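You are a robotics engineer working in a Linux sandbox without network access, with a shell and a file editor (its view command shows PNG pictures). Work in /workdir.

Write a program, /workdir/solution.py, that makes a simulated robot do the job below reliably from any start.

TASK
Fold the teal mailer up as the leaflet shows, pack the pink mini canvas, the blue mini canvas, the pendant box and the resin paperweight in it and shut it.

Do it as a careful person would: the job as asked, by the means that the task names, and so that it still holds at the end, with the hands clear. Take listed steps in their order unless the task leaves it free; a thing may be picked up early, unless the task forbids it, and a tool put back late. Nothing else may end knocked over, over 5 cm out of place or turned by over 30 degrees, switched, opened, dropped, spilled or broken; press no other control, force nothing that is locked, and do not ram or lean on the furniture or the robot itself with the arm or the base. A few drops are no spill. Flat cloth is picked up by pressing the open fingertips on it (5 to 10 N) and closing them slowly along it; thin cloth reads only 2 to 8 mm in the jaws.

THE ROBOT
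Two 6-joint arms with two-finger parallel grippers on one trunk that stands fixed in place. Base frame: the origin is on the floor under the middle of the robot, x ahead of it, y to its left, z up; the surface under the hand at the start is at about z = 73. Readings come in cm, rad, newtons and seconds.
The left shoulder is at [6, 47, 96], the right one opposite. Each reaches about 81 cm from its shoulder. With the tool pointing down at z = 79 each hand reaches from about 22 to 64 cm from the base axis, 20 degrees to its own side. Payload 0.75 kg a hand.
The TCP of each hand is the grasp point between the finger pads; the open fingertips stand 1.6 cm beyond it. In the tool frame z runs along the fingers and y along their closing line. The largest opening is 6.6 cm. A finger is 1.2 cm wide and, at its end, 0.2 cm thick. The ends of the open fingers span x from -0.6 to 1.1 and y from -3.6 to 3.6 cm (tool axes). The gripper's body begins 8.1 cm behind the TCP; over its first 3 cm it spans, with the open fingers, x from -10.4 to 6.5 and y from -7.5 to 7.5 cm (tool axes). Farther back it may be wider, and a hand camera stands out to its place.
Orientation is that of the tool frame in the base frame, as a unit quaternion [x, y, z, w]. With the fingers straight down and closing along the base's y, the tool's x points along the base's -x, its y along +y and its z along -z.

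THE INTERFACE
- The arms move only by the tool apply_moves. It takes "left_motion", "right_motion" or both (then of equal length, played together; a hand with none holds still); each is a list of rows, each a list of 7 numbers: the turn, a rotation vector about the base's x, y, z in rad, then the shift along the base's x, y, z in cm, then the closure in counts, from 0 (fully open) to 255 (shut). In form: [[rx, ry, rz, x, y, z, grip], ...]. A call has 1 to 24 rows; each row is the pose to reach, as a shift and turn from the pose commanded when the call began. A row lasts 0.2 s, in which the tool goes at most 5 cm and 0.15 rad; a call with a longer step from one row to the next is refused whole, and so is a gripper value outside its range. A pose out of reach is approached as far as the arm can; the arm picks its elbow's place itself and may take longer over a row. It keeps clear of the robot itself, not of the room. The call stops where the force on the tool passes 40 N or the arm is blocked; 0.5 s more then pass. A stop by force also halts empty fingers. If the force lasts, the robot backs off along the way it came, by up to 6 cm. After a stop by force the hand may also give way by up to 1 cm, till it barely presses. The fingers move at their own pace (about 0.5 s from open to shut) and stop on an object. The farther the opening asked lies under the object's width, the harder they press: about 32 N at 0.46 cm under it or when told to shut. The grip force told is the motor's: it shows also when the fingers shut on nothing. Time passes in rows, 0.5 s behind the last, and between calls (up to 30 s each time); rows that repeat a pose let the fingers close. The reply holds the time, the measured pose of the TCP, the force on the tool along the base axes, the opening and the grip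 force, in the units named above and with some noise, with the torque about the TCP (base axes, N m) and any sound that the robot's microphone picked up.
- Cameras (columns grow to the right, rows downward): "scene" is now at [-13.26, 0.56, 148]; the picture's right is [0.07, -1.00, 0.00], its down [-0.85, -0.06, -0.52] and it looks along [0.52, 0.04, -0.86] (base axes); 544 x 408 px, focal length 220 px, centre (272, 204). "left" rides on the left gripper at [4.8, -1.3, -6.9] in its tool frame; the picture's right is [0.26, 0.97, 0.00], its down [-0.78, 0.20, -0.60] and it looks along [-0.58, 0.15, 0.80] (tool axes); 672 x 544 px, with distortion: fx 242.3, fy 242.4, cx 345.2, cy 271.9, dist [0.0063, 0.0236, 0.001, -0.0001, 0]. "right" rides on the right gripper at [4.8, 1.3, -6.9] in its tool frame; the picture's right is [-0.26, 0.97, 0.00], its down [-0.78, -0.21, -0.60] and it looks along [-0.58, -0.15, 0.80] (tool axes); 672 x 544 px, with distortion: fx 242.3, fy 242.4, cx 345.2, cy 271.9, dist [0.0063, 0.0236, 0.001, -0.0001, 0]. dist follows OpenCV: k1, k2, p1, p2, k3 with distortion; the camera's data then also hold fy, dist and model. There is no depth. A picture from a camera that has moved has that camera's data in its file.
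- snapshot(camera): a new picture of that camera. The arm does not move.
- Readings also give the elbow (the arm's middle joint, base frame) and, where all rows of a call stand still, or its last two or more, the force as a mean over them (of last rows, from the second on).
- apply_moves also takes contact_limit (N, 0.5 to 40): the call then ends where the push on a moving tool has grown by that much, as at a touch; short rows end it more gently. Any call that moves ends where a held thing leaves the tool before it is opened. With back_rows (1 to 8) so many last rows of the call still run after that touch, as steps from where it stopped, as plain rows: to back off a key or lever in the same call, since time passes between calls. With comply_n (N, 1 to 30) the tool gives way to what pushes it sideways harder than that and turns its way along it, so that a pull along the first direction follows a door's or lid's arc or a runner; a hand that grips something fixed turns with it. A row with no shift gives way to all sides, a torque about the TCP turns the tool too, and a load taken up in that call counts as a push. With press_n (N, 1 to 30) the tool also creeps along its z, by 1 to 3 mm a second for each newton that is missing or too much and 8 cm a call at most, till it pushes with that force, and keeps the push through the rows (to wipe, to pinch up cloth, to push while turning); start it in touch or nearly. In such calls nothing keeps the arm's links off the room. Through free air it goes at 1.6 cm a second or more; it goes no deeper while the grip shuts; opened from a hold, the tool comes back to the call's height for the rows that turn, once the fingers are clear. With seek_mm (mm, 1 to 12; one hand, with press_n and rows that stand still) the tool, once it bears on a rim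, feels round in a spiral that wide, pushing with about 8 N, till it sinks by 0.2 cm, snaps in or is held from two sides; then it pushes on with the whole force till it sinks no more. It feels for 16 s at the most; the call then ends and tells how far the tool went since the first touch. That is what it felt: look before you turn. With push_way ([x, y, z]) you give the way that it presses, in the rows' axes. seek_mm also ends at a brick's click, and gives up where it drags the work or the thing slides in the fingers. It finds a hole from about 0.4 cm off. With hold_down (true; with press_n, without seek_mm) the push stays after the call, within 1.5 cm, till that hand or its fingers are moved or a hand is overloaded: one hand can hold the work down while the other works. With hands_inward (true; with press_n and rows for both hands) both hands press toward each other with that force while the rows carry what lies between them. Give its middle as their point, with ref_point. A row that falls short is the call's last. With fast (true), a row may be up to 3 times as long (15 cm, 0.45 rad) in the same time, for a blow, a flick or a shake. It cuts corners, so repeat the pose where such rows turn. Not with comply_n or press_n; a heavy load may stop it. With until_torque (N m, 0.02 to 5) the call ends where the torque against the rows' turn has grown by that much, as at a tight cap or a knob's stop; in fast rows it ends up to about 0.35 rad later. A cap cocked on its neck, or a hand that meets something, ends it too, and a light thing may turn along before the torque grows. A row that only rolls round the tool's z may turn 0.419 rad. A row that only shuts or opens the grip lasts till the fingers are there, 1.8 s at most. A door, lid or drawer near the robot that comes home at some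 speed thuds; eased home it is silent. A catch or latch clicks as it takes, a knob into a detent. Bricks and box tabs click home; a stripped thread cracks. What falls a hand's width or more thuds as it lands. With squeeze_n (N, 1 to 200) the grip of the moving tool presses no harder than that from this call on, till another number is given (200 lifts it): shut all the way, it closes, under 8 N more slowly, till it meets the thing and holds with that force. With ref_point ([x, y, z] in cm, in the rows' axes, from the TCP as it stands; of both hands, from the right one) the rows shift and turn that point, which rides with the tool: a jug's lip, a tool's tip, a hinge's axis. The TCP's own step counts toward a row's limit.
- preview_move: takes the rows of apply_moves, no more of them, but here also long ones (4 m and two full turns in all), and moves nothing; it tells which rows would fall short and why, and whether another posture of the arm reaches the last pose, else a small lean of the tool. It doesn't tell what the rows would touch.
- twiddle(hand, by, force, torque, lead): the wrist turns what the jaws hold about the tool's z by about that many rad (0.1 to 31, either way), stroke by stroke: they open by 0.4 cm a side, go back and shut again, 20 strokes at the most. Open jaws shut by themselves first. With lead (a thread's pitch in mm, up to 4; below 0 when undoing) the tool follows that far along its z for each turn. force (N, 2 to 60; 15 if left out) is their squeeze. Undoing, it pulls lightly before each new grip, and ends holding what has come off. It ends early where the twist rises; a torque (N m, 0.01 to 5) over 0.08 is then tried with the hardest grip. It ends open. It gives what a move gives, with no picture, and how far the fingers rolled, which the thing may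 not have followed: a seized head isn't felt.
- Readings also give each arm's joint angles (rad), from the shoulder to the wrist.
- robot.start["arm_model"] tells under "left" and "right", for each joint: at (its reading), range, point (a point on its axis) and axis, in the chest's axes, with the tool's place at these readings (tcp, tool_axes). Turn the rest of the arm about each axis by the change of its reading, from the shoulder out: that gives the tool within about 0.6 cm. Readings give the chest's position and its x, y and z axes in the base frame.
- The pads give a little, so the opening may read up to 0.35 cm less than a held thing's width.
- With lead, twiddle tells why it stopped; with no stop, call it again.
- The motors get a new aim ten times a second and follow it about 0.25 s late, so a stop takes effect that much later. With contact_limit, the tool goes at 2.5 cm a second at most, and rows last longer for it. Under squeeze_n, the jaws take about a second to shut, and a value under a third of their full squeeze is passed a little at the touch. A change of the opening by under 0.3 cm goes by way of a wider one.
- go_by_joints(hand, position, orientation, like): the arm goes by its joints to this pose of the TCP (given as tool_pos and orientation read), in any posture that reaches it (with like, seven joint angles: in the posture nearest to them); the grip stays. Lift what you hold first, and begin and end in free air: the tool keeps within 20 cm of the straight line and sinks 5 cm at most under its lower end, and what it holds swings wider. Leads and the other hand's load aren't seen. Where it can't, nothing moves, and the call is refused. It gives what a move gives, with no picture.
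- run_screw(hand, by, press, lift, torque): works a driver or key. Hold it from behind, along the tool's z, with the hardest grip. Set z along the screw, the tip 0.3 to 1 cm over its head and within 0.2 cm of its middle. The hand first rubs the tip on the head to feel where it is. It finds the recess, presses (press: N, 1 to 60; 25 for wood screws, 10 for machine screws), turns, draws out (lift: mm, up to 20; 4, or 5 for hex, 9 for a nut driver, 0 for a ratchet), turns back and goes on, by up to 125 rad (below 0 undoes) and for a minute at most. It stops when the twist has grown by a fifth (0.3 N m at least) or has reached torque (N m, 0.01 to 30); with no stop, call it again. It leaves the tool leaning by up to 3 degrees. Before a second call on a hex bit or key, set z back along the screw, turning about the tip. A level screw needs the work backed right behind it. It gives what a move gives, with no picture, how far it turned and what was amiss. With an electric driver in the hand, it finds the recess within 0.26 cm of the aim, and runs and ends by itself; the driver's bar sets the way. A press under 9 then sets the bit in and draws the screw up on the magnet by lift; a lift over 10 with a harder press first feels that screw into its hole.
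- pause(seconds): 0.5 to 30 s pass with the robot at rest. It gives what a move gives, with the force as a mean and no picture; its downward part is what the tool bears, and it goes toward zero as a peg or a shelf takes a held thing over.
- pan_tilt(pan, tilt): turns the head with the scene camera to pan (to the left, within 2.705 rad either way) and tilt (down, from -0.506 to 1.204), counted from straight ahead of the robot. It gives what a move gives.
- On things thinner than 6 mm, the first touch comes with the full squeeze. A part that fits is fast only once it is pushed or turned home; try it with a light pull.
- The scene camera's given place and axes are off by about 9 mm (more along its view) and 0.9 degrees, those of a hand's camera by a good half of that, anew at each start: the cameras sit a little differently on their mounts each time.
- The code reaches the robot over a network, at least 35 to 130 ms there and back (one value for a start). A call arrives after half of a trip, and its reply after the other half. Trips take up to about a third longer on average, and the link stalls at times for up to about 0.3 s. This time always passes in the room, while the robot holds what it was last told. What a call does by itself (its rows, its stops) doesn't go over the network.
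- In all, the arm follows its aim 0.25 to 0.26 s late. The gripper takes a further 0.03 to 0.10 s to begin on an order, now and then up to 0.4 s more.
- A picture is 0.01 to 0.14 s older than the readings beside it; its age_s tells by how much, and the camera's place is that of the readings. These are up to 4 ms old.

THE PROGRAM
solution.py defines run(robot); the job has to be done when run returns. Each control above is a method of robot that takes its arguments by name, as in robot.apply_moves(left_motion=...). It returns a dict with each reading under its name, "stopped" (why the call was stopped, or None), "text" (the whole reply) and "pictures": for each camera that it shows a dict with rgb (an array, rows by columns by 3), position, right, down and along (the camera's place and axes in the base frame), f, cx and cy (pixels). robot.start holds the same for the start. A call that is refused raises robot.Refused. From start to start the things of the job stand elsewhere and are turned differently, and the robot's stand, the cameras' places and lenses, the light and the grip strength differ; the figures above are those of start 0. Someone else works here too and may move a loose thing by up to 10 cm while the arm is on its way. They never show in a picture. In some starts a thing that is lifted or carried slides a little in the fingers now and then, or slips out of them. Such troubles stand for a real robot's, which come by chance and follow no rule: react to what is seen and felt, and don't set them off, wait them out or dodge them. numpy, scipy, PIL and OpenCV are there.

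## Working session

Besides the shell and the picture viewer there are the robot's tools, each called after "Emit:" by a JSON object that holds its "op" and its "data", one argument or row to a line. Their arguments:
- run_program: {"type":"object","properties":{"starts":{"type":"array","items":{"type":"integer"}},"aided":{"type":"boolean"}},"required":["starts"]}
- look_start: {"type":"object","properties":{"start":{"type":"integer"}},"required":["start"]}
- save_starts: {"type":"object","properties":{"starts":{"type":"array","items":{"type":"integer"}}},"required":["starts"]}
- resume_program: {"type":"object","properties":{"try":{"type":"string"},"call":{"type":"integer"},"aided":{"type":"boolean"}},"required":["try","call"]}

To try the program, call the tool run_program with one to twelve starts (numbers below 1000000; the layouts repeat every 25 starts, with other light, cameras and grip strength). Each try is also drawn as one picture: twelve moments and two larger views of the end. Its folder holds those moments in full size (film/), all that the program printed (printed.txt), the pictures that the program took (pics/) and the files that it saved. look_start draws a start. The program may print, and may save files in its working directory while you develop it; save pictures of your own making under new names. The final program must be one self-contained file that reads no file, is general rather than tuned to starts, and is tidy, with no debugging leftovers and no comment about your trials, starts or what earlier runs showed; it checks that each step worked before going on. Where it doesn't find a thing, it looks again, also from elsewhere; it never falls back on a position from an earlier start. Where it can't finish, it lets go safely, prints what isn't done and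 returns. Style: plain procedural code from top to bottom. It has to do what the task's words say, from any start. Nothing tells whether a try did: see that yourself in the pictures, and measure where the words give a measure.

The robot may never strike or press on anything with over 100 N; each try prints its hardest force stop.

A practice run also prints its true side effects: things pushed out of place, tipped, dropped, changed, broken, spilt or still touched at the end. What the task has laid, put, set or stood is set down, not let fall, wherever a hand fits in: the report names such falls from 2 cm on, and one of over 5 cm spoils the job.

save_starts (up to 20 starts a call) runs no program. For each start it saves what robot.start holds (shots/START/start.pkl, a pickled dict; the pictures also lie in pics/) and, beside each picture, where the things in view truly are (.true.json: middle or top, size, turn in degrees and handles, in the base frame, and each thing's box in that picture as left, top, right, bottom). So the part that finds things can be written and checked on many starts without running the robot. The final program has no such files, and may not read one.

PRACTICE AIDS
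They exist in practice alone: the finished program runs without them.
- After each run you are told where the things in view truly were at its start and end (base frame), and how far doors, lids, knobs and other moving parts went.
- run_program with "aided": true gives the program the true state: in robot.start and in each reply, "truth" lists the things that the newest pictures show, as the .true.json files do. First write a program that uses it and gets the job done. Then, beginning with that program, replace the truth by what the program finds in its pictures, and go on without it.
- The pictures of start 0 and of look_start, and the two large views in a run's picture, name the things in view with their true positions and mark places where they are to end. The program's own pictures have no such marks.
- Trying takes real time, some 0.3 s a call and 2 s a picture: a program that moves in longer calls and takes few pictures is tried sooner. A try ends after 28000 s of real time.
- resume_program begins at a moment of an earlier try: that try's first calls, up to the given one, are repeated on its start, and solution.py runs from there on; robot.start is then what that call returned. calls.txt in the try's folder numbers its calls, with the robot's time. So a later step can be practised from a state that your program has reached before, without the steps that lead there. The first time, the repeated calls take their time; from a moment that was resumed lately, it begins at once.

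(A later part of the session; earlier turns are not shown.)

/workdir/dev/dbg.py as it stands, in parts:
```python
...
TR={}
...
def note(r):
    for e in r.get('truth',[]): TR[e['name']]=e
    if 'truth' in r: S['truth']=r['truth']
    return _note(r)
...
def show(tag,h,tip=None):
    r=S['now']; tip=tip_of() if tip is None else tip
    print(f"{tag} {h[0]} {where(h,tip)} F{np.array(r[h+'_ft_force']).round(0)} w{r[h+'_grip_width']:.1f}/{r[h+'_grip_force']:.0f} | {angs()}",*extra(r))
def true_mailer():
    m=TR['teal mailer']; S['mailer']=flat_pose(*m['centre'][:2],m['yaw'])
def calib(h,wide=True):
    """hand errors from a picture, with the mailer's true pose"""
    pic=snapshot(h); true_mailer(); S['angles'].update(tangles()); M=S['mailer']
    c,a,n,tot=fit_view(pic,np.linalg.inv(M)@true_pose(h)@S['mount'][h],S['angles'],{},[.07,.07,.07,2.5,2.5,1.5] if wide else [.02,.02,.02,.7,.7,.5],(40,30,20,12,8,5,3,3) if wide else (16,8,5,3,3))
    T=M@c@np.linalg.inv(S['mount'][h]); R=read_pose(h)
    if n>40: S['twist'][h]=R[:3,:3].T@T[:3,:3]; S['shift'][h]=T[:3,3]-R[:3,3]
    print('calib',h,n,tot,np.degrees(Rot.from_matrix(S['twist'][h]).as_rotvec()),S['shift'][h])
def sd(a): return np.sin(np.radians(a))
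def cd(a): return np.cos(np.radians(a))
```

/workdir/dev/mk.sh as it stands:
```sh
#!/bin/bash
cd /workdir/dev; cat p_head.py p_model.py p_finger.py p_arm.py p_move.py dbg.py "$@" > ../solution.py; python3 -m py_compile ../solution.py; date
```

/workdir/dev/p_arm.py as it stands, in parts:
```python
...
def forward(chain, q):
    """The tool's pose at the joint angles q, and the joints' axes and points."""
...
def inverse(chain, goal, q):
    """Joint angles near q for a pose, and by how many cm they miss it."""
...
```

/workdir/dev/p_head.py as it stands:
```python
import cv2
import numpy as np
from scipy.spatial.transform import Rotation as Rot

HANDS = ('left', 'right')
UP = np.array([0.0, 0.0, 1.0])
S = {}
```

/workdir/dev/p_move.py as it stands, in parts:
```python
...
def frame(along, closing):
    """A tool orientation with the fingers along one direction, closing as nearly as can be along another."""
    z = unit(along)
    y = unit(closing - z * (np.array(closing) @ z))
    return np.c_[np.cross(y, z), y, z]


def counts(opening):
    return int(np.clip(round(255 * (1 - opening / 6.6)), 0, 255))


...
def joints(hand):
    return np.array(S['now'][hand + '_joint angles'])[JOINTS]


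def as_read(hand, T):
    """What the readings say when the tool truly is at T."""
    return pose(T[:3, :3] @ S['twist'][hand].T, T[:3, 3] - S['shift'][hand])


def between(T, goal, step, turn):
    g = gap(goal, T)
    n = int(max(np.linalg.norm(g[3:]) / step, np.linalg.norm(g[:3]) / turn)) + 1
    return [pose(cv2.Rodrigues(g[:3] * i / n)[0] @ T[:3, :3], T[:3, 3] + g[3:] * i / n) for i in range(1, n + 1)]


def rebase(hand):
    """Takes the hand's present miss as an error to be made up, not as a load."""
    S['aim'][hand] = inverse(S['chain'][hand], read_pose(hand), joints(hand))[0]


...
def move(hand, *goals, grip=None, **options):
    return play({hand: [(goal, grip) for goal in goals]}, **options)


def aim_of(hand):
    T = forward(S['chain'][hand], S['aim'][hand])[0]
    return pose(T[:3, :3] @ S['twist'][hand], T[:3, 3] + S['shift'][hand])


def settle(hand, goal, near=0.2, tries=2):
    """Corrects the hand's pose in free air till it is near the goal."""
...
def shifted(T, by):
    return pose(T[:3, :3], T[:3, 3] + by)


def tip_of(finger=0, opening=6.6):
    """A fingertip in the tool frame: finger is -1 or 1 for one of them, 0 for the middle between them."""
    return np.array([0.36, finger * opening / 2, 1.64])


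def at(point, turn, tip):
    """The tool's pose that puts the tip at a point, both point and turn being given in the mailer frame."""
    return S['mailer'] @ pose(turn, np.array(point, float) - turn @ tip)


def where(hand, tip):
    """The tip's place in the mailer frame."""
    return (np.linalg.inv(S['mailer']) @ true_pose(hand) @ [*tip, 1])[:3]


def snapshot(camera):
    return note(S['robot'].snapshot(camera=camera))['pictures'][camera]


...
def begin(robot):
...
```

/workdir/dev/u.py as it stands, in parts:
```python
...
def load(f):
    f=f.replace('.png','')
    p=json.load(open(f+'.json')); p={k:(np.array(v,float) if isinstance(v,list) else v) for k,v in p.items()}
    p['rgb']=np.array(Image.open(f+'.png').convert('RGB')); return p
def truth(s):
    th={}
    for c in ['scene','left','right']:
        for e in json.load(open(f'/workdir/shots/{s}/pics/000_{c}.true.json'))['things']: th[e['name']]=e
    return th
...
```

View /workdir/start0/pics/000_scene.png

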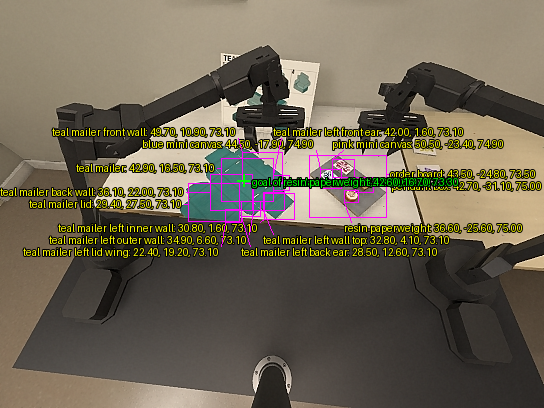

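```bash
cd /workdir; ls runs runs/008* ; cat dev/last.sh; cat dev/v.py; cat dev/u.py; python3 - <<'E'
import json
t=json.load(open('shots/0/pics/000_scene.true.json'))
print(json.dumps(t)[:3000])
E
```

```text
runs:
003_start16
004_start11
005_start11
005_start6
006_start11
007_start11
008_start11

runs/008_start11:
calls.txt
film
film.png
pics
printed.txt
solution.py
#!/bin/bash
cd /workdir; date; d=$(ls -d runs/* | tail -1); echo $d; head -${1:-0} $d/printed.txt
from u import *
exec(open('/workdir/dev/p_model.py').read())
def draw(pic,cam,ang,sc=1.0,allp=False):
    im=cv2.resize(pic['rgb'],None,fx=sc,fy=sc,interpolation=cv2.INTER_CUBIC)
    rim,uv,n=outline_in(pic,cam,ang); off,f=find_edges(channels(pic),uv,n,3)
    if allp:
        sh=fold(ang); P,al,face=rim_points(sh,cam[:3,3],RIM)
        for u in project(pic,cam,P): 
            if abs(u).max()<2000: cv2.circle(im,tuple(((u+.5)*sc).astype(int)),1,(80,80,255),-1)
    for u,o,ok in zip(uv,off,f): cv2.circle(im,tuple(((u+.5)*sc).astype(int)),1,(255,255,0) if ok and abs(o)<1.3 else (255,0,0),-1)
    return im
def mpose(c,yaw): return pose(Rot.from_euler('z',yaw,degrees=True).as_matrix(),[c[0],c[1],73.0])
def tile(ims,cols,f='/workdir/dev/m.png'):
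    w=max(i.shape[1] for i in ims);h=max(i.shape[0] for i in ims); W=np.zeros((h*((len(ims)+cols-1)//cols),w*cols,3),np.uint8)
    for k,i in enumerate(ims): W[k//cols*h:k//cols*h+i.shape[0],k%cols*w:k%cols*w+i.shape[1]]=i
    Image.fromarray(W).save(f)
exec(open('/workdir/dev/p_finger.py').read())
exec(open('/workdir/dev/p_arm.py').read())
def scat(x,y,c=None,title='',size=(320,300),line=False):
    im=np.full((size[1],size[0],3),255,np.uint8); x=np.array(x,float); y=np.array(y,float)
    def rng(a): lo,hi=min(a.min(),0),max(a.max(),0); m=(hi-lo)*.08+1e-6; return lo-m,hi+m
    (x0,x1),(y0,y1)=rng(x),rng(y); P=lambda a,b:(int((a-x0)/(x1-x0)*size[0]),int((y1-b)/(y1-y0)*size[1]))
    cv2.line(im,P(x0,0),P(x1,0),(160,160,160)); cv2.line(im,P(0,y0),P(0,y1),(160,160,160))
    for i in range(len(x)):
        col={-1:(0,0,255),0:(0,160,0),1:(255,0,0)}[0 if c is None else int(c[i])]; cv2.circle(im,P(x[i],y[i]),2,col,-1)
        if line and i: cv2.line(im,P(x[i-1],y[i-1]),P(x[i],y[i]),(200,200,200))
    cv2.putText(im,f'{title} x[{x.min():.2f},{x.max():.2f}] y[{y.min():.2f},{y.max():.2f}]',(2,12),0,0.42,(0,0,0)); im[:,-1]=0; im[-1]=0
    return im
import json,pickle,numpy as np,cv2,glob
from PIL import Image
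from scipy.spatial.transform import Rotation as Rot
np.set_printoptions(precision=2,suppress=True,linewidth=200)
def load(f):
    f=f.replace('.png','')
    p=json.load(open(f+'.json')); p={k:(np.array(v,float) if isinstance(v,list) else v) for k,v in p.items()}
    p['rgb']=np.array(Image.open(f+'.png').convert('RGB')); return p
def truth(s):
    th={}
    for c in ['scene','left','right']:
        for e in json.load(open(f'/workdir/shots/{s}/pics/000_{c}.true.json'))['things']: th[e['name']]=e
    return th
def proj(p,X):
    R=np.array([p['right'],p['down'],p['along']]); c=(np.asarray(X,float)-p['position'])@R.T
    z=np.maximum(c[...,2],1e-3); x=c[...,0]/z; y=c[...,1]/z
    if 'dist' in p:
        k1,k2,p1,p2,k3=p['dist']; r=np.minimum(x*x+y*y,9); g=1+k1*r+k2*r*r+k3*r**3
        x,y=x*g+2*p1*x*y+p2*(r+2*x*x),y*g+p1*(r+2*y*y)+2*p2*x*y
    return np.stack([p['f']*x+p['cx'],p.get('fy',p['f'])*y+p['cy']],-1)
def rect(p,x0,x1,y0,y1,res,z=73.0):
    xs=np.arange(x1,x0,-1/res); ys=np.arange(y1,y0,-1/res)
    X,Y=np.meshgrid(xs,ys,indexing='ij'); uv=proj(p,np.stack([X,Y,0*X+z],-1)).astype(np.float32)
    return cv2.remap(p['rgb'],uv[...,0],uv[...,1],cv2.INTER_LINEAR)
{"time_s": 0.0, "things": [{"name": "teal mailer", "centre": [42.9, 16.5, 73.1], "size": [19.6, 11.8, 0.3], "yaw": 51.0, "tilt": 0, "foot_top_z": [73.0, 73.3], "box": [221, 158, 273, 201]}, {"name": "pink mini canvas", "centre": [50.5, -23.4, 74.9], "size": [5.0, 7.0, 1.6], "yaw": 138.0, "tilt": 0, "foot_top_z": [74.1, 75.7], "box": [332, 159, 354, 177]}, {"name": "teal mailer inside", "top": [42.6, 16.7, 73.3], "size": [15.2, 9.1], "yaw": 51.0}, {"name": "blue mini canvas", "centre": [44.5, -17.9, 74.9], "size": [5.0, 7.0, 1.6], "yaw": 131.0, "tilt": 0, "foot_top_z": [74.1, 75.7], "box": [320, 169, 341, 188]},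 {"name": "pendant box", "centre": [42.7, -31.1, 75.0], "size": [4.6, 4.6, 1.8], "yaw": 128.0, "tilt": 0, "foot_top_z": [74.1, 75.9], "box": [355, 177, 373, 192]}, {"name": "resin paperweight", "centre": [36.6, -25.6, 75.0], "size": [4.8, 4.8, 1.8], "yaw": 134.0, "tilt": 0, "foot_top_z": [74.1, 75.9], "box": [344, 190, 358, 202]}, {"name": "order board", "centre": [43.5, -24.8, 73.5], "size": [17.0, 26.0, 1.1], "yaw": 134.0, "tilt": 0, "foot_top_z": [73.0, 74.1], "box": [309, 155, 386, 217]}, {"name": "teal mailer left inner wall", "centre": [30.8, 1.6, 73.1], "handles": [[29.5, 0.0, 73.1]], "moves": "turns", "axis": [-0.78, 0.63, 0.0], "pivot": [32.6, 3.8, 73.1], "now": 0.0, "shut_open": [90.0, 0.0], "box": [264, 193, 294, 219]}, {"name": "teal mailer left wall top", "centre": [32.8, 4.1, 73.1], "moves": "turns", "axis": [-0.78, 0.63, 0.0], "pivot": [33.0, 4.3, 73.1], "now": 0.0, "shut_open": [90.0, 0.0], "box": [263, 192, 284, 210]}, {"name": "teal mailer left outer wall", "centre": [34.9, 6.6, 73.1], "moves": "turns", "axis": [-0.78, 0.63, 0.0], "pivot": [36.7, 8.8, 73.1], "now": -0.0, "shut_open": [90.0, 0.0], "box": [253, 183, 284, 210]}, {"name": "teal mailer left back ear", "centre": [28.5, 12.6, 73.1], "handles": [[27.5, 10.7, 73.1]], "moves": "turns", "axis": [-0.78, 0.63, 0.0], "pivot": [30.0, 14.7, 73.1], "now": 0.0, "shut_open": [90.0, 0.0], "box": [241, 201, 260, 216]}, {"name": "teal mailer left front ear", "centre": [42.0, 1.6, 73.1], "handles": [[40.4, 0.2, 73.1]], "moves": "turns", "axis": [-0.78, 0.63, 0.0], "pivot": [43.8, 3.5, 73.1], "now": -0.0, "shut_open": [90.0, 0.0], "box": [273, 175, 289, 190]}, {"name": "teal mailer left lid wing", "centre": [22.4, 19.2, 73.1], "handles": [[20.2, 18.4, 73.1]], "moves": "turns", "axis": [-0.78, 0.63, 0.0], "pivot":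 [24.0, 20.6, 73.1], "now": 0.0, "shut_open": [90.0, 0.0], "box": [225, 209, 241, 222]}, {"name": "teal mailer back wall", "centre": [36.1, 22.0, 73.1], "moves": "turns", "axis": [0.63, 0.78, 0.0], "pivot": [38.3, 20.2, 73.1], "now": -0.0, "shut_open": [90.0, 0.0], "box": [210, 174, 252, 210]}, {"name": "teal mailer front wall", "centre": [49.7, 10.9, 73.1], "moves": "turns", "axis": [-0.63, -0.78, 0.0], "pivot": [47.5, 12.7, 73.1], "now": 0.0, "shut_open": [90.0, 0.0], "box": [242, 152, 282, 183]}, {"name": "teal mailer lid", "centre": [29.4, 27.5, 73.1], "moves": "turns
```

```bash
cd /workdir/dev; python3 - <<'E'
from u import *
for s in range(25):
    t=truth(s); m=t['teal mailer']; b=t.get('order board')
    others=[(k,e.get('centre',e.get('top'))) for k,e in t.items() if not k.startswith('teal') and k not in('order board','pink mini canvas','blue mini canvas','pendant box','resin paperweight') and 'goal' not in k]
    print(s,m['centre'][:2],m['yaw'],'d=%.0f'%np.hypot(m['centre'][0]-6,m['centre'][1]-47),'| board',b['centre'][:2],b['yaw'],[(k[:8],c[:2]) for k,c in others if 'leaf' in k])
r=pickle.load(open('/workdir/shots/11/start.pkl','rb')); print(np.degrees(np.array(r['arm_model']['left']['range'])).round(0).tolist())
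E
```

```text
0 [42.9, 16.5] 51.0 d=48 | board [43.5, -24.8] 134.0 []
1 [39.3, 13.7] -19.0 d=47 | board [52.7, -20.3] 75.0 []
2 [39.8, 1.2] 47.0 d=57 | board [41.8, -26.5] -48.0 []
3 [48.0, 30.6] -29.0 d=45 | board [52.6, -9.5] -37.0 []
4 [34.7, 27.6] -129.0 d=35 | board [33.3, -17.4] -165.0 []
5 [42.1, 25.4] -74.0 d=42 | board [50.2, -14.5] 93.0 []
6 [44.5, 20.7] -18.0 d=47 | board [40.8, -24.5] 122.0 []Traceback (most recent call last):
  File "<stdin>", line 5, in <module>
TypeError: 'NoneType' object is not subscriptable
```

```bash
cd /workdir/dev; python3 - <<'E'
from u import *
for s in range(7,25):
    t=truth(s); m=t['teal mailer']; b=t.get('order board',{'centre':[0,0],'yaw':0})
    print(s,m['centre'][:2],m['yaw'],'d=%.0f'%np.hypot(m['centre'][0]-6,m['centre'][1]-47),'| board',b['centre'][:2],b['yaw'])
r=pickle.load(open('/workdir/shots/11/start.pkl','rb')); print(np.degrees(np.array(r['arm_model']['left']['range'])).round(0).tolist())
E
```

```text
7 [31.9, 33.9] -112.0 d=29 | board [0, 0] 0
8 [54.8, 25.1] 64.0 d=53 | board [0, 0] 0
9 [46.4, 37.0] 45.0 d=42 | board [45.7, -10.7] -47.0
10 [32.7, 32.3] -107.0 d=30 | board [0, 0] 0
11 [41.8, 14.4] -1.0 d=48 | board [41.0, -25.7] 165.0
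12 [50.0, 30.6] 2.0 d=47 | board [0, 0] 0
13 [39.2, 25.2] -83.0 d=40 | board [55.6, -23.3] 55.0
14 [38.6, 31.0] -27.0 d=36 | board [33.8, -2.6] -19.0
15 [35.4, 25.6] -113.0 d=36 | board [39.5, -7.9] 34.0
16 [30.8, 34.1] -142.0 d=28 | board [50.4, -2.0] -95.0
17 [39.9, 16.3] -72.0 d=46 | board [50.4, -21.7] -166.0
18 [46.7, 24.7] 126.0 d=46 | board [43.6, -17.7] 25.0
19 [38.8, 29.2] -122.0 d=37 | board [0, 0] 0
20 [26.7, 26.3] -113.0 d=29 | board [0, 0] 0
21 [37.3, 27.9] -140.0 d=37 | board [36.8, -16.2] -101.0
22 [34.6, 42.4] -135.0 d=29 | board [0, 0] 0
23 [41.3, 35.7] -69.0 d=37 | board [0, 0] 0
24 [38.6, 20.1] -56.0 d=42 | board [46.8, -22.3] -42.0
[[-175.0, 175.0], [-104.0, 70.0], [0.0, 0.0], [2.0, 178.0], [-175.0, 175.0], [-105.0, 126.0], [-175.0, 175.0]]
```

```bash
cd /workdir/dev; cat >> dbg.py <<'E'
def strain(hand,poses):
    q=joints(hand); ch=S['chain'][hand]; T=forward(ch,q)[0]; worst=0
    for G in poses:
        for T in between(T,as_read(hand,G),8,0.3):
            q,e=inverse(ch,T,q); worst=max(worst,e+0.1*abs(q[5])/3)
    return worst
def layout():
    import glob,json
    c=TR['teal mailer']['centre']
    L={13:(39.2,25.2),14:(38.6,31.0),15:(35.4,25.6),23:(41.3,35.7),24:(38.6,20.1),11:(41.8,14.4),21:(37.3,27.9),4:(34.7,27.6),5:(42.1,25.4),19:(38.8,29.2)}
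    return min(L,key=lambda k:np.hypot(L[k][0]-c[0],L[k][1]-c[1]))
def rolled(u,s,r):
    u=np.array(u,float); return frame(-UP*cd(r)+u*sd(r), s*(u*cd(r)+UP*sd(r)))
E
cat > e6.py <<'E'
def pinchfold(crease,u,depth,sq,bias=-1.7,top=40):
    h='left'; u=np.array(u,float); crease=np.array(crease,float)
    pa=crease-u*(6.6-depth-0.45)
    s=min((1,-1),key=lambda s:strain(h,[at(pa+UP*5,rolled(u,s,r),tip_of(-s)) for r in (0,45,-45)]))
    A=tip_of(-s); print('flip',s,strain(h,[at(pa+UP*5,rolled(u,s,r),tip_of(-s)) for r in (0,45,-45)]))
    move(h,at(pa+UP*9,rolled(u,s,bias),A),grip=0); calib(h)
    g=at(pa+UP*1.6,rolled(u,s,bias),A); move(h,g); calib(h,False); settle(h,g,0.12); show('hover',h,A); print(where(h,tip_of(s)))
    move(h,at(pa-UP*0.8,rolled(u,s,bias),A),touching=True,step=1); show('press',h,A); print(where(h,tip_of(s)))
    move(h,aim_of(h),aim_of(h),grip=counts(4.5),touching=True,squeeze_n=sq); show('squeeze',h,A); snapshot(h)
    w=S['now'][h+'_grip_width']; A=tip_of(-s,w)
    for r in (5,10,20,30,top):
        move(h,at(pa-UP*0.8,rolled(u,s,r),A),touching=True,turn=0.06); show(f'roll{r}',h,A)
    snapshot(h)
    move(h,aim_of(h),aim_of(h),grip=0,touching=True); show('open',h,A)
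    move(h,shifted(aim_of(h),UP*3),touching=True); move(h,shifted(aim_of(h),UP*7)); show('up',h,A)
    return s
def bendto(crease,u,name,tops):
    h='left'; u=np.array(u,float); crease=np.array(crease,float); C=tip_of()
    true_mailer()
    def P(a,r=3.2,dz=0): return at(crease+UP*(0.14+dz)+r*(u*cd(a)+UP*sd(a)),rolled(u,s,a-90),C)
    s=min((1,-1),key=lambda s:strain(h,[at(crease+UP*5,rolled(u,s,r),tip_of(-s)) for r in (-45,45)]))
    for top in tops:
        a=max(TR['teal mailer '+name]['now'],45); true_mailer()
        move(h,P(a,9),grip=0); calib(h); move(h,P(a,3.6)); settle(h,P(a,3.6))
        move(h,P(a,3.6),P(a,3.6),grip=255,squeeze_n=200,touching=True); show('grab',h)
        move(h,*[P(x,3.6,-0.2) for x in np.linspace(a,top,8)],touching=True,turn=0.08); show(f'bent{top}',h)
        move(h,aim_of(h),aim_of(h),grip=0,touching=True); show('open',h)
        move(h,P(top,9)); note(robot_.pause(seconds=3)); show('away',h)
def run(robot):
    global robot_; robot_=robot
    begin(robot); note(robot.start); true_mailer(); k=layout(); h='left'
    if k==13:
        pinchfold([-4,-5.9,0],[0,-1,0],5.72,4); bendto([-4,-5.9,0],[0,-1,0],'front wall',(70,90,110,130))
    if k==15:
        pinchfold([4,-5.9,0],[0,-1,0],5.72,8,-2.5); bendto([4,-5.9,0],[0,-1,0],'front wall',(135,))
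    if k==14:
        u=np.array([0,-1,0.]); C=tip_of()
        s=min((1,-1),key=lambda s:strain(h,[at([4,-12,5],rolled(u,s,0),C)])); R=rolled(u,s,0)
        move(h,at([4,-13,9],R,C)); calib(h)
        for fw,up in ((2,1),(1.5,2)):
            true_mailer()
            move(h,at([4,-12.6,1.5],R,C),grip=255); move(h,at([4,-12.6,-0.2],R,C),touching=True,step=1); show('down',h)
            move(h,at([4,-11,0.0],R,C),touching=True,step=0.5); show('push',h)
            for i in (1,2): move(h,at([4,-11+i*fw/2,i*up/2],R,C),touching=True,step=0.5); show('lift',h)
            move(h,at([4,-13,3],R,C))
        true_mailer(); u=np.array([0,1,0.]); s=min((1,-1),key=lambda s:strain(h,[at([-22,3,5],rolled(u,s,0),C)])); R=rolled(u,s,0)
        move(h,at([-22,3.07,8],R,C),grip=0); calib(h); g=at([-22.35,3.07,1.3],R,C); move(h,g); settle(h,g,0.12); snapshot(h)
        move(h,at([-22.35,3.07,-0.2],R,C),touching=True,step=1); show('down',h)
        move(h,aim_of(h),aim_of(h),grip=255,touching=True,squeeze_n=10); show('squeeze',h); snapshot(h)
        move(h,at([-22.0,3.07,2],R,C),touching=True,step=0.5); show('lift',h); snapshot(h)
E
./mk.sh e6.py
```

```text
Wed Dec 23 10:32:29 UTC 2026
```

Emit:
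{"op": "run_program", "data": {
  "starts": [13,14,15],
  "aided": true
}}

```text
start 13: the program ran to its end; ended at 86 s after 58 calls; force stops 5, the hardest at 53 N; side effects: none; picture: runs/009_start13/film.png
truly, at the start (base frame, cm): teal mailer middle [39.2, 25.2, 73.1], turned -83.0 degrees; pink mini canvas middle [58.2, -30.1, 74.9], turned 59.0 degrees; teal mailer inside top [39.6, 25.2, 73.3], turned -83.0 degrees; blue mini canvas middle [62.5, -23.1, 74.9], turned 52.0 degrees; pendant box middle [49.2, -23.7, 75.0], turned 49.0 degrees; resin paperweight middle [53.6, -16.7, 75.0], turned 55.0 degrees; teal mailer right front ear middle [32.0, 12.2, 73.1], turned to -0.0 degrees (shut 90.0, open 0.0); teal mailer right wall top middle [41.0, 9.3, 73.1], turned to 0.0 degrees (shut 90.0, open 0.0); teal mailer right outer wall middle [40.7, 12.5, 73.1], turned to -0.0 degrees (shut 90.0, open 0.0); teal mailer right inner wall middle [41.4, 6.1, 73.1], turned to 0.0 degrees (shut 90.0, open 0.0); teal mailer front wall middle [30.5, 24.2, 73.1], turned to 0.0 degrees (shut 90.0, open 0.0); order board middle [55.6, -23.3, 73.5], turned 55.0 degrees; teal mailer right back ear middle [49.2, 14.1, 73.1], turned to 0.0 degrees (shut 90.0, open 0.0); teal mailer back wall middle [48.0, 26.2, 73.1], turned to -0.0 degrees (shut 90.0, open 0.0); teal mailer right lid wing middle [57.9, 16.4, 73.1], turned to 0.0 degrees (shut 90.0, open 0.0); teal mailer left front ear middle [29.2, 36.2, 73.1], turned to -0.0 degrees (shut 90.0, open 0.0)
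truly, at the end (base frame, cm): teal mailer middle [40.7, 25.1, 73.2], turned -83.0 degrees; pink mini canvas middle [58.2, -30.1, 74.9], turned 59.0 degrees; teal mailer inside top [41.1, 25.1, 73.3], turned -83.0 degrees; blue mini canvas middle [62.5, -23.1, 74.9], turned 52.0 degrees; pendant box middle [49.2, -23.7, 75.0], turned 49.0 degrees; resin paperweight middle [53.6, -16.7, 75.0], turned 55.0 degrees; teal mailer left outer wall middle [39.2, 37.8, 73.2], turned to 0.4 degrees (shut 90.0, open 0.0); teal mailer front wall middle [31.9, 24.1, 73.2], turned to 0.0 degrees (shut 90.0, open 0.0); teal mailer left front ear middle [30.7, 36.1, 73.2], turned to 0.3 degrees (shut 90.0, open 0.0); teal mailer left wall top middle [38.8, 41.0, 73.2], turned to -0.0 degrees (shut 90.0, open 0.0); teal mailer back wall middle [49.4, 26.1, 73.2], turned to -0.0 degrees (shut 90.0, open 0.0); teal mailer left back ear middle [47.9, 38.1, 73.2], turned to 0.1 degrees (shut 90.0, open 0.0); teal mailer left inner wall middle [38.5, 44.1, 73.2], turned to -0.0 degrees (shut 90.0, open 0.0); teal mailer right outer wall middle [42.1, 12.4, 73.2], turned to 0.2 degrees (shut 90.0, open 0.0); teal mailer right front ear middle [33.4, 12.1, 73.2], turned to 0.3 degrees (shut 90.0, open 0.0); teal mailer lid middle [58.0, 27.1, 73.2], turned to -0.0 degrees (shut 90.0, open 0.0)
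truly, parts that move: teal mailer right front ear turns from 90 (shut) to 0 (open) degrees: -0 at the start, -0 to 0.3 on the way, 0.3 at the end; teal mailer right wall top turns from 90 (shut) to 0 (open) degrees: 0 at the start, 0 to 0 on the way, -0 at the end; teal mailer right outer wall turns from 90 (shut) to 0 (open) degrees: -0 at the start, -0 to 0.4 on the way, 0.2 at the end; teal mailer right inner wall turns from 90 (shut) to 0 (open) degrees: 0 at the start, 0 to 0 on the way, 0 at the end; teal mailer front wall turns from 90 (shut) to 0 (open) degrees: 0 at the start, 0 to 0.1 on the way, 0 at the end; teal mailer right back ear turns from 90 (shut) to 0 (open) degrees: 0 at the start, 0 to 0 on the way, 0 at the end; teal mailer back wall turns from 90 (shut) to 0 (open) degrees: -0 at the start, -0 to -0 on the way, -0 at the end; teal mailer right lid wing turns from 90 (shut) to 0 (open) degrees: 0 at the start, 0 to 0 on the way, 0 at the end
 [-3.03 -5.57  0.51] F[-14.   1.  31.] w4.1/0 | [40.0, 25.2, 73.2] y-83 t0 
open l [-3.05 -5.82  0.84] F[ 2. -1.  2.] w5.0/0 | [40.3, 25.1, 73.2] y-83 t0 outerL=0 stopped in row 1 (left hand): the force on the tool passed its limit at 53 N (the readings are from after the stop); the commanded pose is now the mea
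up l [-2.97 -5.74 10.63] F[-1.  0. -7.] w6.6/0 | [40.7, 25.1, 73.2] y-83 t0 
calib left 280 326 [-0.75 -1.6   3.74] [-0.27 -1.11 -0.01]
grab l [ -3.6  -12.     7.09] F[-0.  0.  4.] w0.0/19 | [40.7, 25.1, 73.2] y-83 t0  left hand out of reach, approached as far as the arm can: row 1 (row 1: the arm would meet the robot's body; short by 2.8 cm and 0.105 rad)
bent70 l [ -3.32 -10.77   8.74] F[-8.  5.  1.] w0.0/19 | [40.7, 25.1, 73.2] y-83 t0 
open l [ -3.29 -10.72   8.75] F[-3.  2.  2.] w6.6/0 | [40.7, 25.1, 73.2] y-83 t0 
away l [ -3.97 -13.12  13.14] F[ 4. -2. -6.] w6.6/0 | [40.7, 25.1, 73.2] y-83 t0 
calib left 295 329 [-0.71 -1.67  3.65] [-0.3  -1.16  0.  ]
grab l [ -3.92 -12.22   7.86] F[-1.  1.  2.] w0.0/18 | [40.7, 25.1, 73.2] y-83 t0  left hand out of reach, approached as far as the arm can: row 1 (row 1: the arm would meet the robot's body; short by 3.3 cm and 0.07 rad)
bent90 l [ -4.16 -10.26   8.69] F[-9.  5.  1.] w0.0/18 | [40.7, 25.1, 73.2] y-83 t0 
open l [ -4.15 -10.23   8.7 ] F[-6.  2.  1.] w6.6/0 | [40.7, 25.1, 73.2] y-83 t0 
away l [-3.85 -9.88 14.77] F[ 2.  0. -8.] w6.6/0 | [40.7, 25.1, 73.2] y-83 t0 
calib left 290 334 [-0.76 -1.63  3.59] [-0.25 -1.16  0.02]
grab l [ -4.38 -11.63   7.62] F[ 0. -4.  2.] w0.0/19 | [40.7, 25.1, 73.2] y-83 t0  left hand out of reach, approached as far as the arm can: row 1 (row 1: the arm would meet the robot's body; short by 3.0 cm and 0.07 rad)
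bent110 l [-4.43 -8.61  8.14] F[-11.   4.   2.] w0.0/19 | [40.7, 25.1, 73.2] y-83 t0 
open l [-4.37 -8.61  8.14] F[-8.  3.  2.] w6.6/0 | [40.7, 25.1, 73.2] y-83 t0 
away l [-4.33 -6.31 13.75] F[-0. -2. -7.] w6.6/0 | [40.7, 25.1, 73.2] y-83 t0 
calib left 286 334 [-0.8  -1.59  3.69] [-0.25 -1.13  0.  ]
grab l [ -4.41 -11.32   7.25] F[0. 3. 3.] w0.0/19 | [40.7, 25.1, 73.2] y-83 t0  left hand out of reach, approached as far as the arm can: row 1 (row 1: the arm would meet the robot's body; short by 2.8 cm and 0.087 rad)
bent130 l [-4.57 -7.1   7.3 ] F[-13.   4.   3.] w0.0/19 | [40.7, 25.1, 73.2] y-83 t0 
open l [-4.55 -7.04  7.28] F[-10.   4.   4.] w6.6/0 | [40.7, 25.1, 73.2] y-83 t0 
away l [-4.39 -3.36 11.62] F[-4.  0. -4.] w6.6/0 | [40.7, 25.1, 73.2] y-83 t0

start 14: the program ran to its end; ended at 27 s after 25 calls; force stops 0; side effects: none; picture: runs/009_start14/film.png
truly, at the start (base frame, cm): teal mailer middle [38.6, 31.0, 73.1], turned -27.0 degrees; pink mini canvas middle [28.1, -7.0, 74.9], turned -15.0 degrees; teal mailer inside top [38.8, 31.3, 73.3], turned -27.0 degrees; blue mini canvas middle [36.0, -9.1, 74.9], turned -22.0 degrees; pendant box middle [31.6, 3.4, 75.0], turned -25.0 degrees; resin paperweight middle [39.5, 1.3, 75.0], turned -19.0 degrees; order board middle [33.8, -2.6, 73.5], turned -19.0 degrees; teal mailer left outer wall middle [27.3, 36.8, 73.1], turned to -0.0 degrees (shut 90.0, open 0.0); teal mailer back wall middle [42.6, 38.8, 73.1], turned to -0.0 degrees (shut 90.0, open 0.0); teal mailer front wall middle [34.6, 23.2, 73.1], turned to 0.0 degrees (shut 90.0, open 0.0); teal mailer left wall top middle [24.4, 38.3, 73.1], turned to -0.0 degrees (shut 90.0, open 0.0); teal mailer left back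 ear middle [31.8, 44.2, 73.1], turned to 0.0 degrees (shut 90.0, open 0.0); teal mailer left front ear middle [23.9, 28.8, 73.1], turned to -0.0 degrees (shut 90.0, open 0.0); teal mailer left inner wall middle [21.6, 39.7, 73.1], turned to 0.0 degrees (shut 90.0, open 0.0); teal mailer right outer wall middle [50.0, 25.2, 73.1], turned to -0.0 degrees (shut 90.0, open 0.0); teal mailer lid middle [46.6, 46.5, 73.1], turned to -0.0 degrees (shut 90.0, open 0.0)
truly, at the end (base frame, cm): teal mailer middle [39.5, 32.3, 73.2], turned -25.0 degrees; pink mini canvas middle [28.1, -7.0, 74.9], turned -15.0 degrees; teal mailer inside top [39.6, 32.7, 73.3], turned -25.0 degrees; blue mini canvas middle [36.0, -9.1, 74.9], turned -22.0 degrees; pendant box middle [31.6, 3.4, 75.0], turned -25.0 degrees; resin paperweight middle [39.5, 1.3, 75.0], turned -19.0 degrees; teal mailer left inner wall middle [22.1, 40.4, 73.2], turned to -0.0 degrees (shut 90.0, open 0.0); teal mailer left wall top middle [25.0, 39.1, 73.2], turned to -0.0 degrees (shut 90.0, open 0.0); teal mailer left outer wall middle [27.9, 37.7, 73.2], turned to 0.0 degrees (shut 90.0, open 0.0); teal mailer left back ear middle [32.2, 45.3, 73.2], turned to 0.0 degrees (shut 90.0, open 0.0); teal mailer left front ear middle [24.8, 29.6, 73.2], turned to 0.0 degrees (shut 90.0, open 0.0); teal mailer left lid wing middle [37.1, 52.8, 73.2], turned to 0.0 degrees (shut 90.0, open 0.0); teal mailer back wall middle [43.2, 40.3, 73.1], turned to 0.0 degrees (shut 90.0, open 0.0); order board middle [33.8, -2.6, 73.5], turned -19.0 degrees; teal mailer front wall middle [35.8, 24.4, 73.2], turned to -0.0 degrees (shut 90.0, open 0.0); teal mailer lid middle [46.8, 48.2, 73.2], turned to 0.0 degrees (shut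 90.0, open 0.0)
truly, parts that move: teal mailer left outer wall turns from 90 (shut) to 0 (open) degrees: -0 at the start, -0 to -0 on the way, 0 at the end; teal mailer back wall turns from 90 (shut) to 0 (open) degrees: -0 at the start, -0 to -0 on the way, 0 at the end; teal mailer front wall turns from 90 (shut) to 0 (open) degrees: 0 at the start, 0 to 0 on the way, -0 at the end; teal mailer left wall top turns from 90 (shut) to 0 (open) degrees: -0 at the start, -0 to -0 on the way, -0 at the end; teal mailer left back ear turns from 90 (shut) to 0 (open) degrees: 0 at the start, 0 to 0 on the way, 0 at the end; teal mailer left front ear turns from 90 (shut) to 0 (open) degrees: -0 at the start, -0 to -0 on the way, 0 at the end; teal mailer left inner wall turns from 90 (shut) to 0 (open) degrees: 0 at the start, 0 to 0 on the way, -0 at the end; teal mailer right outer wall turns from 90 (shut) to 0 (open) degrees: -0 at the start, -0 to -0 on the way, 0 at the end
calib left 103 197 [ 2.35  1.05 -0.14] [ 0.1   0.19 -0.05]
down l [  3.97 -12.71  -0.13] F[-9. 10.  9.] w0.0/19 | [38.6, 31.0, 73.1] y-27 t0 
push l [  4.06 -11.31  -0.03] F[  8. -10.  -7.] w0.0/20 | [38.9, 31.5, 73.2] y-26 t0 
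lift l [  3.77 -10.24   0.35] F[ 4. -4. -8.] w0.0/19 | [39.1, 31.8, 73.2] y-26 t0 
lift l [ 4.13 -9.3   1.02] F[ 9. -8. -8.] w0.0/20 | [39.1, 31.8, 73.2] y-26 t0 
down l [  3.98 -12.58  -0.13] F[-9. 11. 10.] w0.0/20 | [39.1, 31.8, 73.2] y-26 t0 
push l [  4.08 -11.21   0.08] F[10. -9. -8.] w0.0/20 | [39.4, 32.3, 73.2] y-25 t0 
lift l [  3.91 -10.62   1.11] F[ 9. -8. -9.] w0.0/19 | [39.5, 32.3, 73.2] y-25 t0 
lift l [ 4.01 -9.7   2.09] F[ 9. -8. -8.] w0.0/20 | [39.5, 32.3, 73.2] y-25 t0 
calib left 226 402 [ 2.01 -0.04 -0.68] [ 0.09 -0.23 -0.1 ]
down l [-22.03   2.41   8.67] F[ 6. -3. -1.] w6.6/0 | [39.5, 32.3, 73.2] y-25 t0  left hand out of reach, approached as far as the arm can: row 1 (row 1: the arm would meet the robot's body; short by 0.9 cm and 0.0 rad)
squeeze l [-22.08   2.42   8.67] F[ 1.  2. -4.] w0.0/19 | [39.5, 32.3, 73.2] y-25 t0 
lift l [-21.48   2.38  11.07] F[  3.   1. -11.] w0.0/20 | [39.5, 32.3, 73.2] y-25 t0

start 15: the program ran to its end; ended at 37 s after 28 calls; force stops 0; side effects: none; picture: runs/009_start15/film.png
truly, at the start (base frame, cm): teal mailer middle [35.4, 25.6, 73.1], turned -113.0 degrees; pink mini canvas middle [39.6, -15.1, 74.9], turned 38.0 degrees; teal mailer inside top [35.7, 25.5, 73.3], turned -113.0 degrees; blue mini canvas middle [46.0, -10.0, 74.9], turned 31.0 degrees; pendant box middle [33.3, -6.0, 75.0], turned 28.0 degrees; resin paperweight middle [39.8, -1.0, 75.0], turned 34.0 degrees; teal mailer back wall middle [43.5, 22.1, 73.1], turned to -0.0 degrees (shut 90.0, open 0.0); teal mailer left back ear middle [48.1, 33.3, 73.1], turned to 0.0 degrees (shut 90.0, open 0.0); teal mailer lid middle [51.4, 18.7, 73.1], turned to -0.0 degrees (shut 90.0, open 0.0); teal mailer left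 outer wall middle [40.4, 37.3, 73.1], turned to -0.0 degrees (shut 90.0, open 0.0); order board middle [39.5, -7.9, 73.5], turned 34.0 degrees; teal mailer right back ear middle [38.5, 11.1, 73.1], turned to 0.0 degrees (shut 90.0, open 0.0); teal mailer front wall middle [27.3, 29.1, 73.1], turned to 0.0 degrees (shut 90.0, open 0.0); teal mailer left lid wing middle [55.8, 28.6, 73.1], turned to 0.0 degrees (shut 90.0, open 0.0); teal mailer right outer wall middle [30.3, 13.9, 73.1], turned to -0.0 degrees (shut 90.0, open 0.0); teal mailer left wall top middle [41.7, 40.3, 73.1], turned to 0.0 degrees (shut 90.0, open 0.0)
truly, at the end (base frame, cm): teal mailer middle [35.4, 25.6, 73.1], turned -113.0 degrees; pink mini canvas middle [39.6, -15.1, 74.9], turned 38.0 degrees; teal mailer inside top [35.7, 25.5, 73.3], turned -113.0 degrees; blue mini canvas middle [46.0, -10.0, 74.9], turned 31.0 degrees; pendant box middle [33.3, -6.0, 75.0], turned 28.0 degrees; resin paperweight middle [39.8, -1.0, 75.0], turned 34.0 degrees; teal mailer right outer wall middle [30.3, 13.9, 73.1], turned to -0.0 degrees (shut 90.0, open 0.0); teal mailer front wall middle [27.3, 29.1, 73.1], turned to 0.0 degrees (shut 90.0, open 0.0); teal mailer right front ear middle [22.6, 18.0, 73.1], turned to -0.0 degrees (shut 90.0, open 0.0); teal mailer back wall middle [43.5, 22.1, 73.1], turned to -0.0 degrees (shut 90.0, open 0.0); teal mailer right wall top middle [29.0, 10.9, 73.1], turned to 0.0 degrees (shut 90.0, open 0.0); teal mailer right back ear middle [38.5, 11.1, 73.1], turned to 0.0 degrees (shut 90.0, open 0.0); teal mailer right inner wall middle [27.7, 8.0, 73.1], turned to 0.0 degrees (shut 90.0, open 0.0); teal mailer left outer wall middle [40.4, 37.3, 73.1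], turned to -0.0 degrees (shut 90.0, open 0.0); teal mailer left front ear middle [32.2, 40.2, 73.1], turned to -0.0 degrees (shut 90.0, open 0.0); teal mailer lid middle [51.4, 18.7, 73.1], turned to -0.0 degrees (shut 90.0, open 0.0)
truly, parts that move: teal mailer back wall turns from 90 (shut) to 0 (open) degrees: -0 at the start, -0 to -0 on the way, -0 at the end; teal mailer left back ear turns from 90 (shut) to 0 (open) degrees: 0 at the start, 0 to 0 on the way, 0 at the end; teal mailer lid turns from 90 (shut) to 0 (open) degrees: -0 at the start, -0 to -0 on the way, -0 at the end; teal mailer left outer wall turns from 90 (shut) to 0 (open) degrees: -0 at the start, -0 to -0 on the way, -0 at the end; teal mailer right back ear turns from 90 (shut) to 0 (open) degrees: 0 at the start, 0 to 0 on the way, 0 at the end; teal mailer front wall turns from 90 (shut) to 0 (open) degrees: 0 at the start, 0 to 0 on the way, 0 at the end; teal mailer left lid wing turns from 90 (shut) to 0 (open) degrees: 0 at the start, 0 to 0 on the way, 0 at the end; teal mailer right outer wall turns from 90 (shut) to 0 (open) degrees: -0 at the start, -0 to -0 on the way, -0 at the end
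flip -1 0.05261007647511765
calib left 145 213 [ 2.24 -0.63 -3.05] [ 0.1   0.21 -0.02]
calib left 109 191 [ 2.08 -0.14 -3.5 ] [ 0.28  0.37 -0.07]
hover l [ 3.51 -5.7   2.37] F[ 4. -2.  6.] w6.6/0 | [35.4, 25.6, 73.1] y-113 t0  left hand out of reach, approached as far as the arm can: row 1 (row 1: the arm would meet the robot's body; short by 1.0 cm and 0.017 rad)
[  3.59 -12.3    2.17]
press l [ 3.5  -5.72  2.36] F[ 3. -2.  6.] w6.6/0 | [35.4, 25.6, 73.1] y-113 t0  left hand out of reach, approached as far as the arm can: row 1 (row 1: the arm would meet the robot's body; short by 0.8 cm and 0.0 rad)
[  3.58 -12.31   2.16]
squeeze l [ 3.45 -5.82  2.29] F[-0.  2.  4.] w4.5/0 | [35.4, 25.6, 73.1] y-113 t0 
roll5 l [ 3.23 -6.37  2.2 ] F[-8.  7.  3.] w4.5/0 | [35.4, 25.6, 73.1] y-113 t0 
roll10 l [ 3.2  -6.41  2.22] F[-8.  7.  2.] w4.5/0 | [35.4, 25.6, 73.1] y-113 t0 
roll20 l [ 3.36 -6.35  2.17] F[-8.  7.  3.] w4.5/0 | [35.4, 25.6, 73.1] y-113 t0 
roll30 l [ 3.29 -6.35  2.19] F[-10.   8.   3.] w4.5/0 | [35.4, 25.6, 73.1] y-113 t0 
roll40 l [ 3.22 -6.37  2.08] F[-11.   9.   3.] w4.5/0 | [35.4, 25.6, 73.1] y-113 t0 
open l [ 3.26 -6.33  2.08] F[-11.   8.   4.] w6.6/0 | [35.4, 25.6, 73.1] y-113 t0 
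up l [ 3.38 -5.78 12.19] F[-3.  3. -8.] w6.6/0 | [35.4, 25.6, 73.1] y-113 t0 
calib left 212 244 [ 1.05  1.39 -3.48] [ 0.73  0.66 -0.25]
grab l [  3.38 -10.59   8.65] F[ 5. -5. -4.] w0.0/18 | [35.4, 25.6, 73.1] y-113 t0  left hand out of reach, approached as far as the arm can: row 1 (row 1: the arm would meet the robot's body; short by 1.6 cm and 0.105 rad)
bent135 l [ 3.8  -5.19  9.43] F[-15.  10.   5.] w0.0/19 | [35.4, 25.6, 73.1] y-113 t0 
open l [ 3.82 -5.15  9.42] F[-12.   9.   4.] w6.6/0 | [35.4, 25.6, 73.1] y-113 t0 
away l [ 3.62 -2.65 11.81] F[-12.   8.   2.] w6.6/0 | [35.4, 25.6, 73.1] y-113 t0
```

```bash
cd /workdir; head -14 runs/009_start13/printed.txt | cut -c1-330
```

```text
flip -1 0.04457039911038591
calib left 183 253 [-1.71  0.79  3.46] [ 0.05 -0.33 -0.06]
calib left 168 219 [-1.39  0.53  4.03] [-0.06 -0.44 -0.04]
hover l [-3.88 -5.34  1.88] F[-2.  1. -8.] w6.6/0 | [39.2, 25.2, 73.1] y-83 t0 
[ -3.9  -11.94   1.67]
press l [-3.93 -5.37  0.31] F[-4.  2.  6.] w6.5/0 | [39.3, 25.1, 73.2] y-83 t0  stopped in row 3 (left hand): the force on the tool passed its limit at 45 N (the readings are from after the stop); the commanded pose is now the mea
[ -3.85 -11.96   0.06]
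squeeze l [-3.9  -5.32  0.37] F[-1.  0.  1.] w4.9/2 | [39.8, 25.2, 73.1] y-83 t0 
roll5 l [-3.78 -6.05  0.36] F[ 4. -2.  6.] w4.7/0 | [39.9, 25.2, 73.2] y-83 t0  stopped in row 3 (left hand): the force on the tool passed its limit at 40 N (the readings are from after the stop); the commanded pose is now the mea
roll10 l [-3.57 -5.79  0.39] F[ 4. -3.  6.] w4.3/0 | [40.0, 25.2, 73.2] y-83 t0  stopped in row 3 (left hand): the force on the tool passed its limit at 40 N (the readings are from after the stop); the commanded pose is now the mea
roll20 l [-3.3  -5.78  0.45] F[ 6. -3.  7.] w4.3/0 | [40.0, 25.2, 73.2] y-83 t0  stopped in row 4 (left hand): the force on the tool passed its limit at 40 N (the readings are from after the stop); the commanded pose is now the mea
roll30 l [-3.15 -5.64  0.45] F[-17.   3.  33.] w4.1/0 | [40.0, 25.2, 73.2] y-83 t0 
roll40 l [-3.03 -5.57  0.51] F[-14.   1.  31.] w4.1/0 | [40.0, 25.2, 73.2] y-83 t0 
open l [-3.05 -5.82  0.84] F[ 2. -1.  2.] w5.0/0 | [40.3, 25.1, 73.2] y-83 t0 outerL=0 stopped in row 1 (left hand): the force on the tool passed its limit at 53 N (the readings are from after the stop); the commanded pose is now the mea
```

View /workdir/runs/009_start13/film.png

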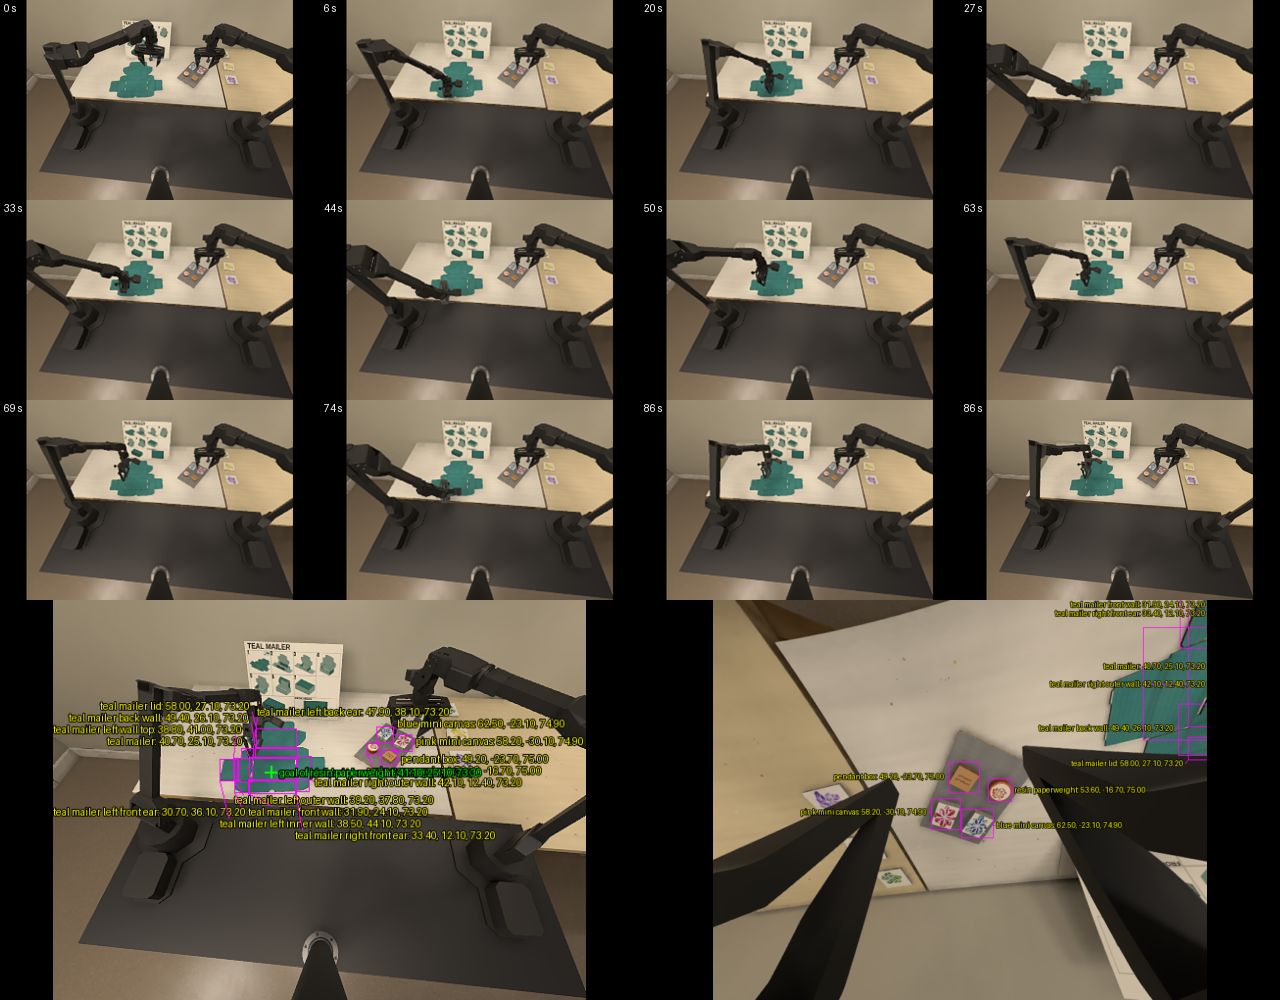

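```bash
cd /workdir/dev; cat >> dbg.py <<'E'
LOG=[]
class Spy:
    def __init__(s,r): s.r=r; s.start=r.start; s.Refused=r.Refused
    def __getattr__(s,n): return getattr(s.r,n)
    def apply_moves(s,**k):
        o=s.r.apply_moves(**k); LOG.append((k,{a:b for a,b in o.items() if a!='pictures'})); return o
def dump(robot): pickle.dump(({a:b for a,b in robot.start.items() if a!='pictures'},LOG),open('log.pkl','wb'))
E
cat > e7.py <<'E'
DOWN=[0,0,-1]
def pinchfold(crease,u,depth,sq,pr,bias=-1.7,top=40):
    h='left'; u=np.array(u,float); crease=np.array(crease,float); true_mailer()
    pa=crease-u*(6.6-depth-0.35)
    s=min((1,-1),key=lambda s:strain(h,[at(pa+UP*5,rolled(u,s,r),tip_of(-s)) for r in (0,45,-45)]))
    A=tip_of(-s)
    move(h,at(pa+UP*9,rolled(u,s,bias),A),grip=0); calib(h)
    g=at(pa+UP*1.2,rolled(u,s,bias),A); move(h,g); calib(h,False); settle(h,g,0.12); show('hover',h,A); print(where(h,tip_of(s)))
    move(h,at(pa+UP*0.3,rolled(u,s,bias),A),step=1); show('low',h,A)
    P=dict(press_n=pr,push_way=DOWN,touching=True)
    move(h,*[aim_of(h)]*5,**P); show('press',h,A); print(where(h,tip_of(s)))
    move(h,aim_of(h),aim_of(h),grip=counts(5.0),squeeze_n=sq,**P); show('squeeze',h,A); snapshot(h)
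    w=S['now'][h+'_grip_width']; A=tip_of(-s,w); p0=(np.linalg.inv(S['mailer'])@aim_of(h)@[*A,1])[:3]
    for r in (8,20,top):
        move(h,at(p0,rolled(u,s,r),A),turn=0.04,**P); show(f'roll{r}',h,A)
    snapshot(h)
    move(h,shifted(aim_of(h),UP*0.5),grip=0,touching=True); show('open',h,A); rebase(h)
    move(h,shifted(aim_of(h),UP*8)); show('up',h,A)
    return s
def bendto(crease,u,name,tops):
    h='left'; u=np.array(u,float); crease=np.array(crease,float); C=tip_of()
    true_mailer()
    def P(a,r=3.2,dz=0): return at(crease+UP*(0.14+dz)+r*(u*cd(a)+UP*sd(a)),rolled(u,s,a-90),C)
    s=min((1,-1),key=lambda s:strain(h,[at(crease+UP*5,rolled(u,s,r),tip_of(-s)) for r in (-45,45)]))
    for top in tops:
        a=max(TR['teal mailer '+name]['now'],45); true_mailer()
        move(h,P(a,9),grip=0); calib(h); move(h,P(a,4.2)); settle(h,P(a,4.2))
        move(h,P(a,4.2),P(a,4.2),grip=255,squeeze_n=200,touching=True); show('grab',h)
        move(h,*[P(x,4.2,0) for x in np.linspace(a,top,8)],touching=True,turn=0.08); show(f'bent{top}',h)
        move(h,aim_of(h),aim_of(h),grip=0,touching=True); show('open',h)
        move(h,P(top,9)); note(S['robot'].pause(seconds=3)); show('away',h)
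def run(robot):
    robot=Spy(robot); begin(robot); note(robot.start); true_mailer(); h='left'
    for sq,pr,b in ((3,10,-1.7),(6,15,-1.0),(3,15,-2.5)):
        pinchfold([-4,-5.9,0],[0,-1,0],5.72,sq,pr,b); dump(robot)
        if TR['teal mailer front wall']['now']>12: break
    else: return
    bendto([-4,-5.9,0],[0,-1,0],'front wall',(70,90,110,130)); dump(robot)
E
sed -i 's/l\[:150\]/l[:90]/' dbg.py
./mk.sh e7.py
```

```text
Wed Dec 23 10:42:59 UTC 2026
```

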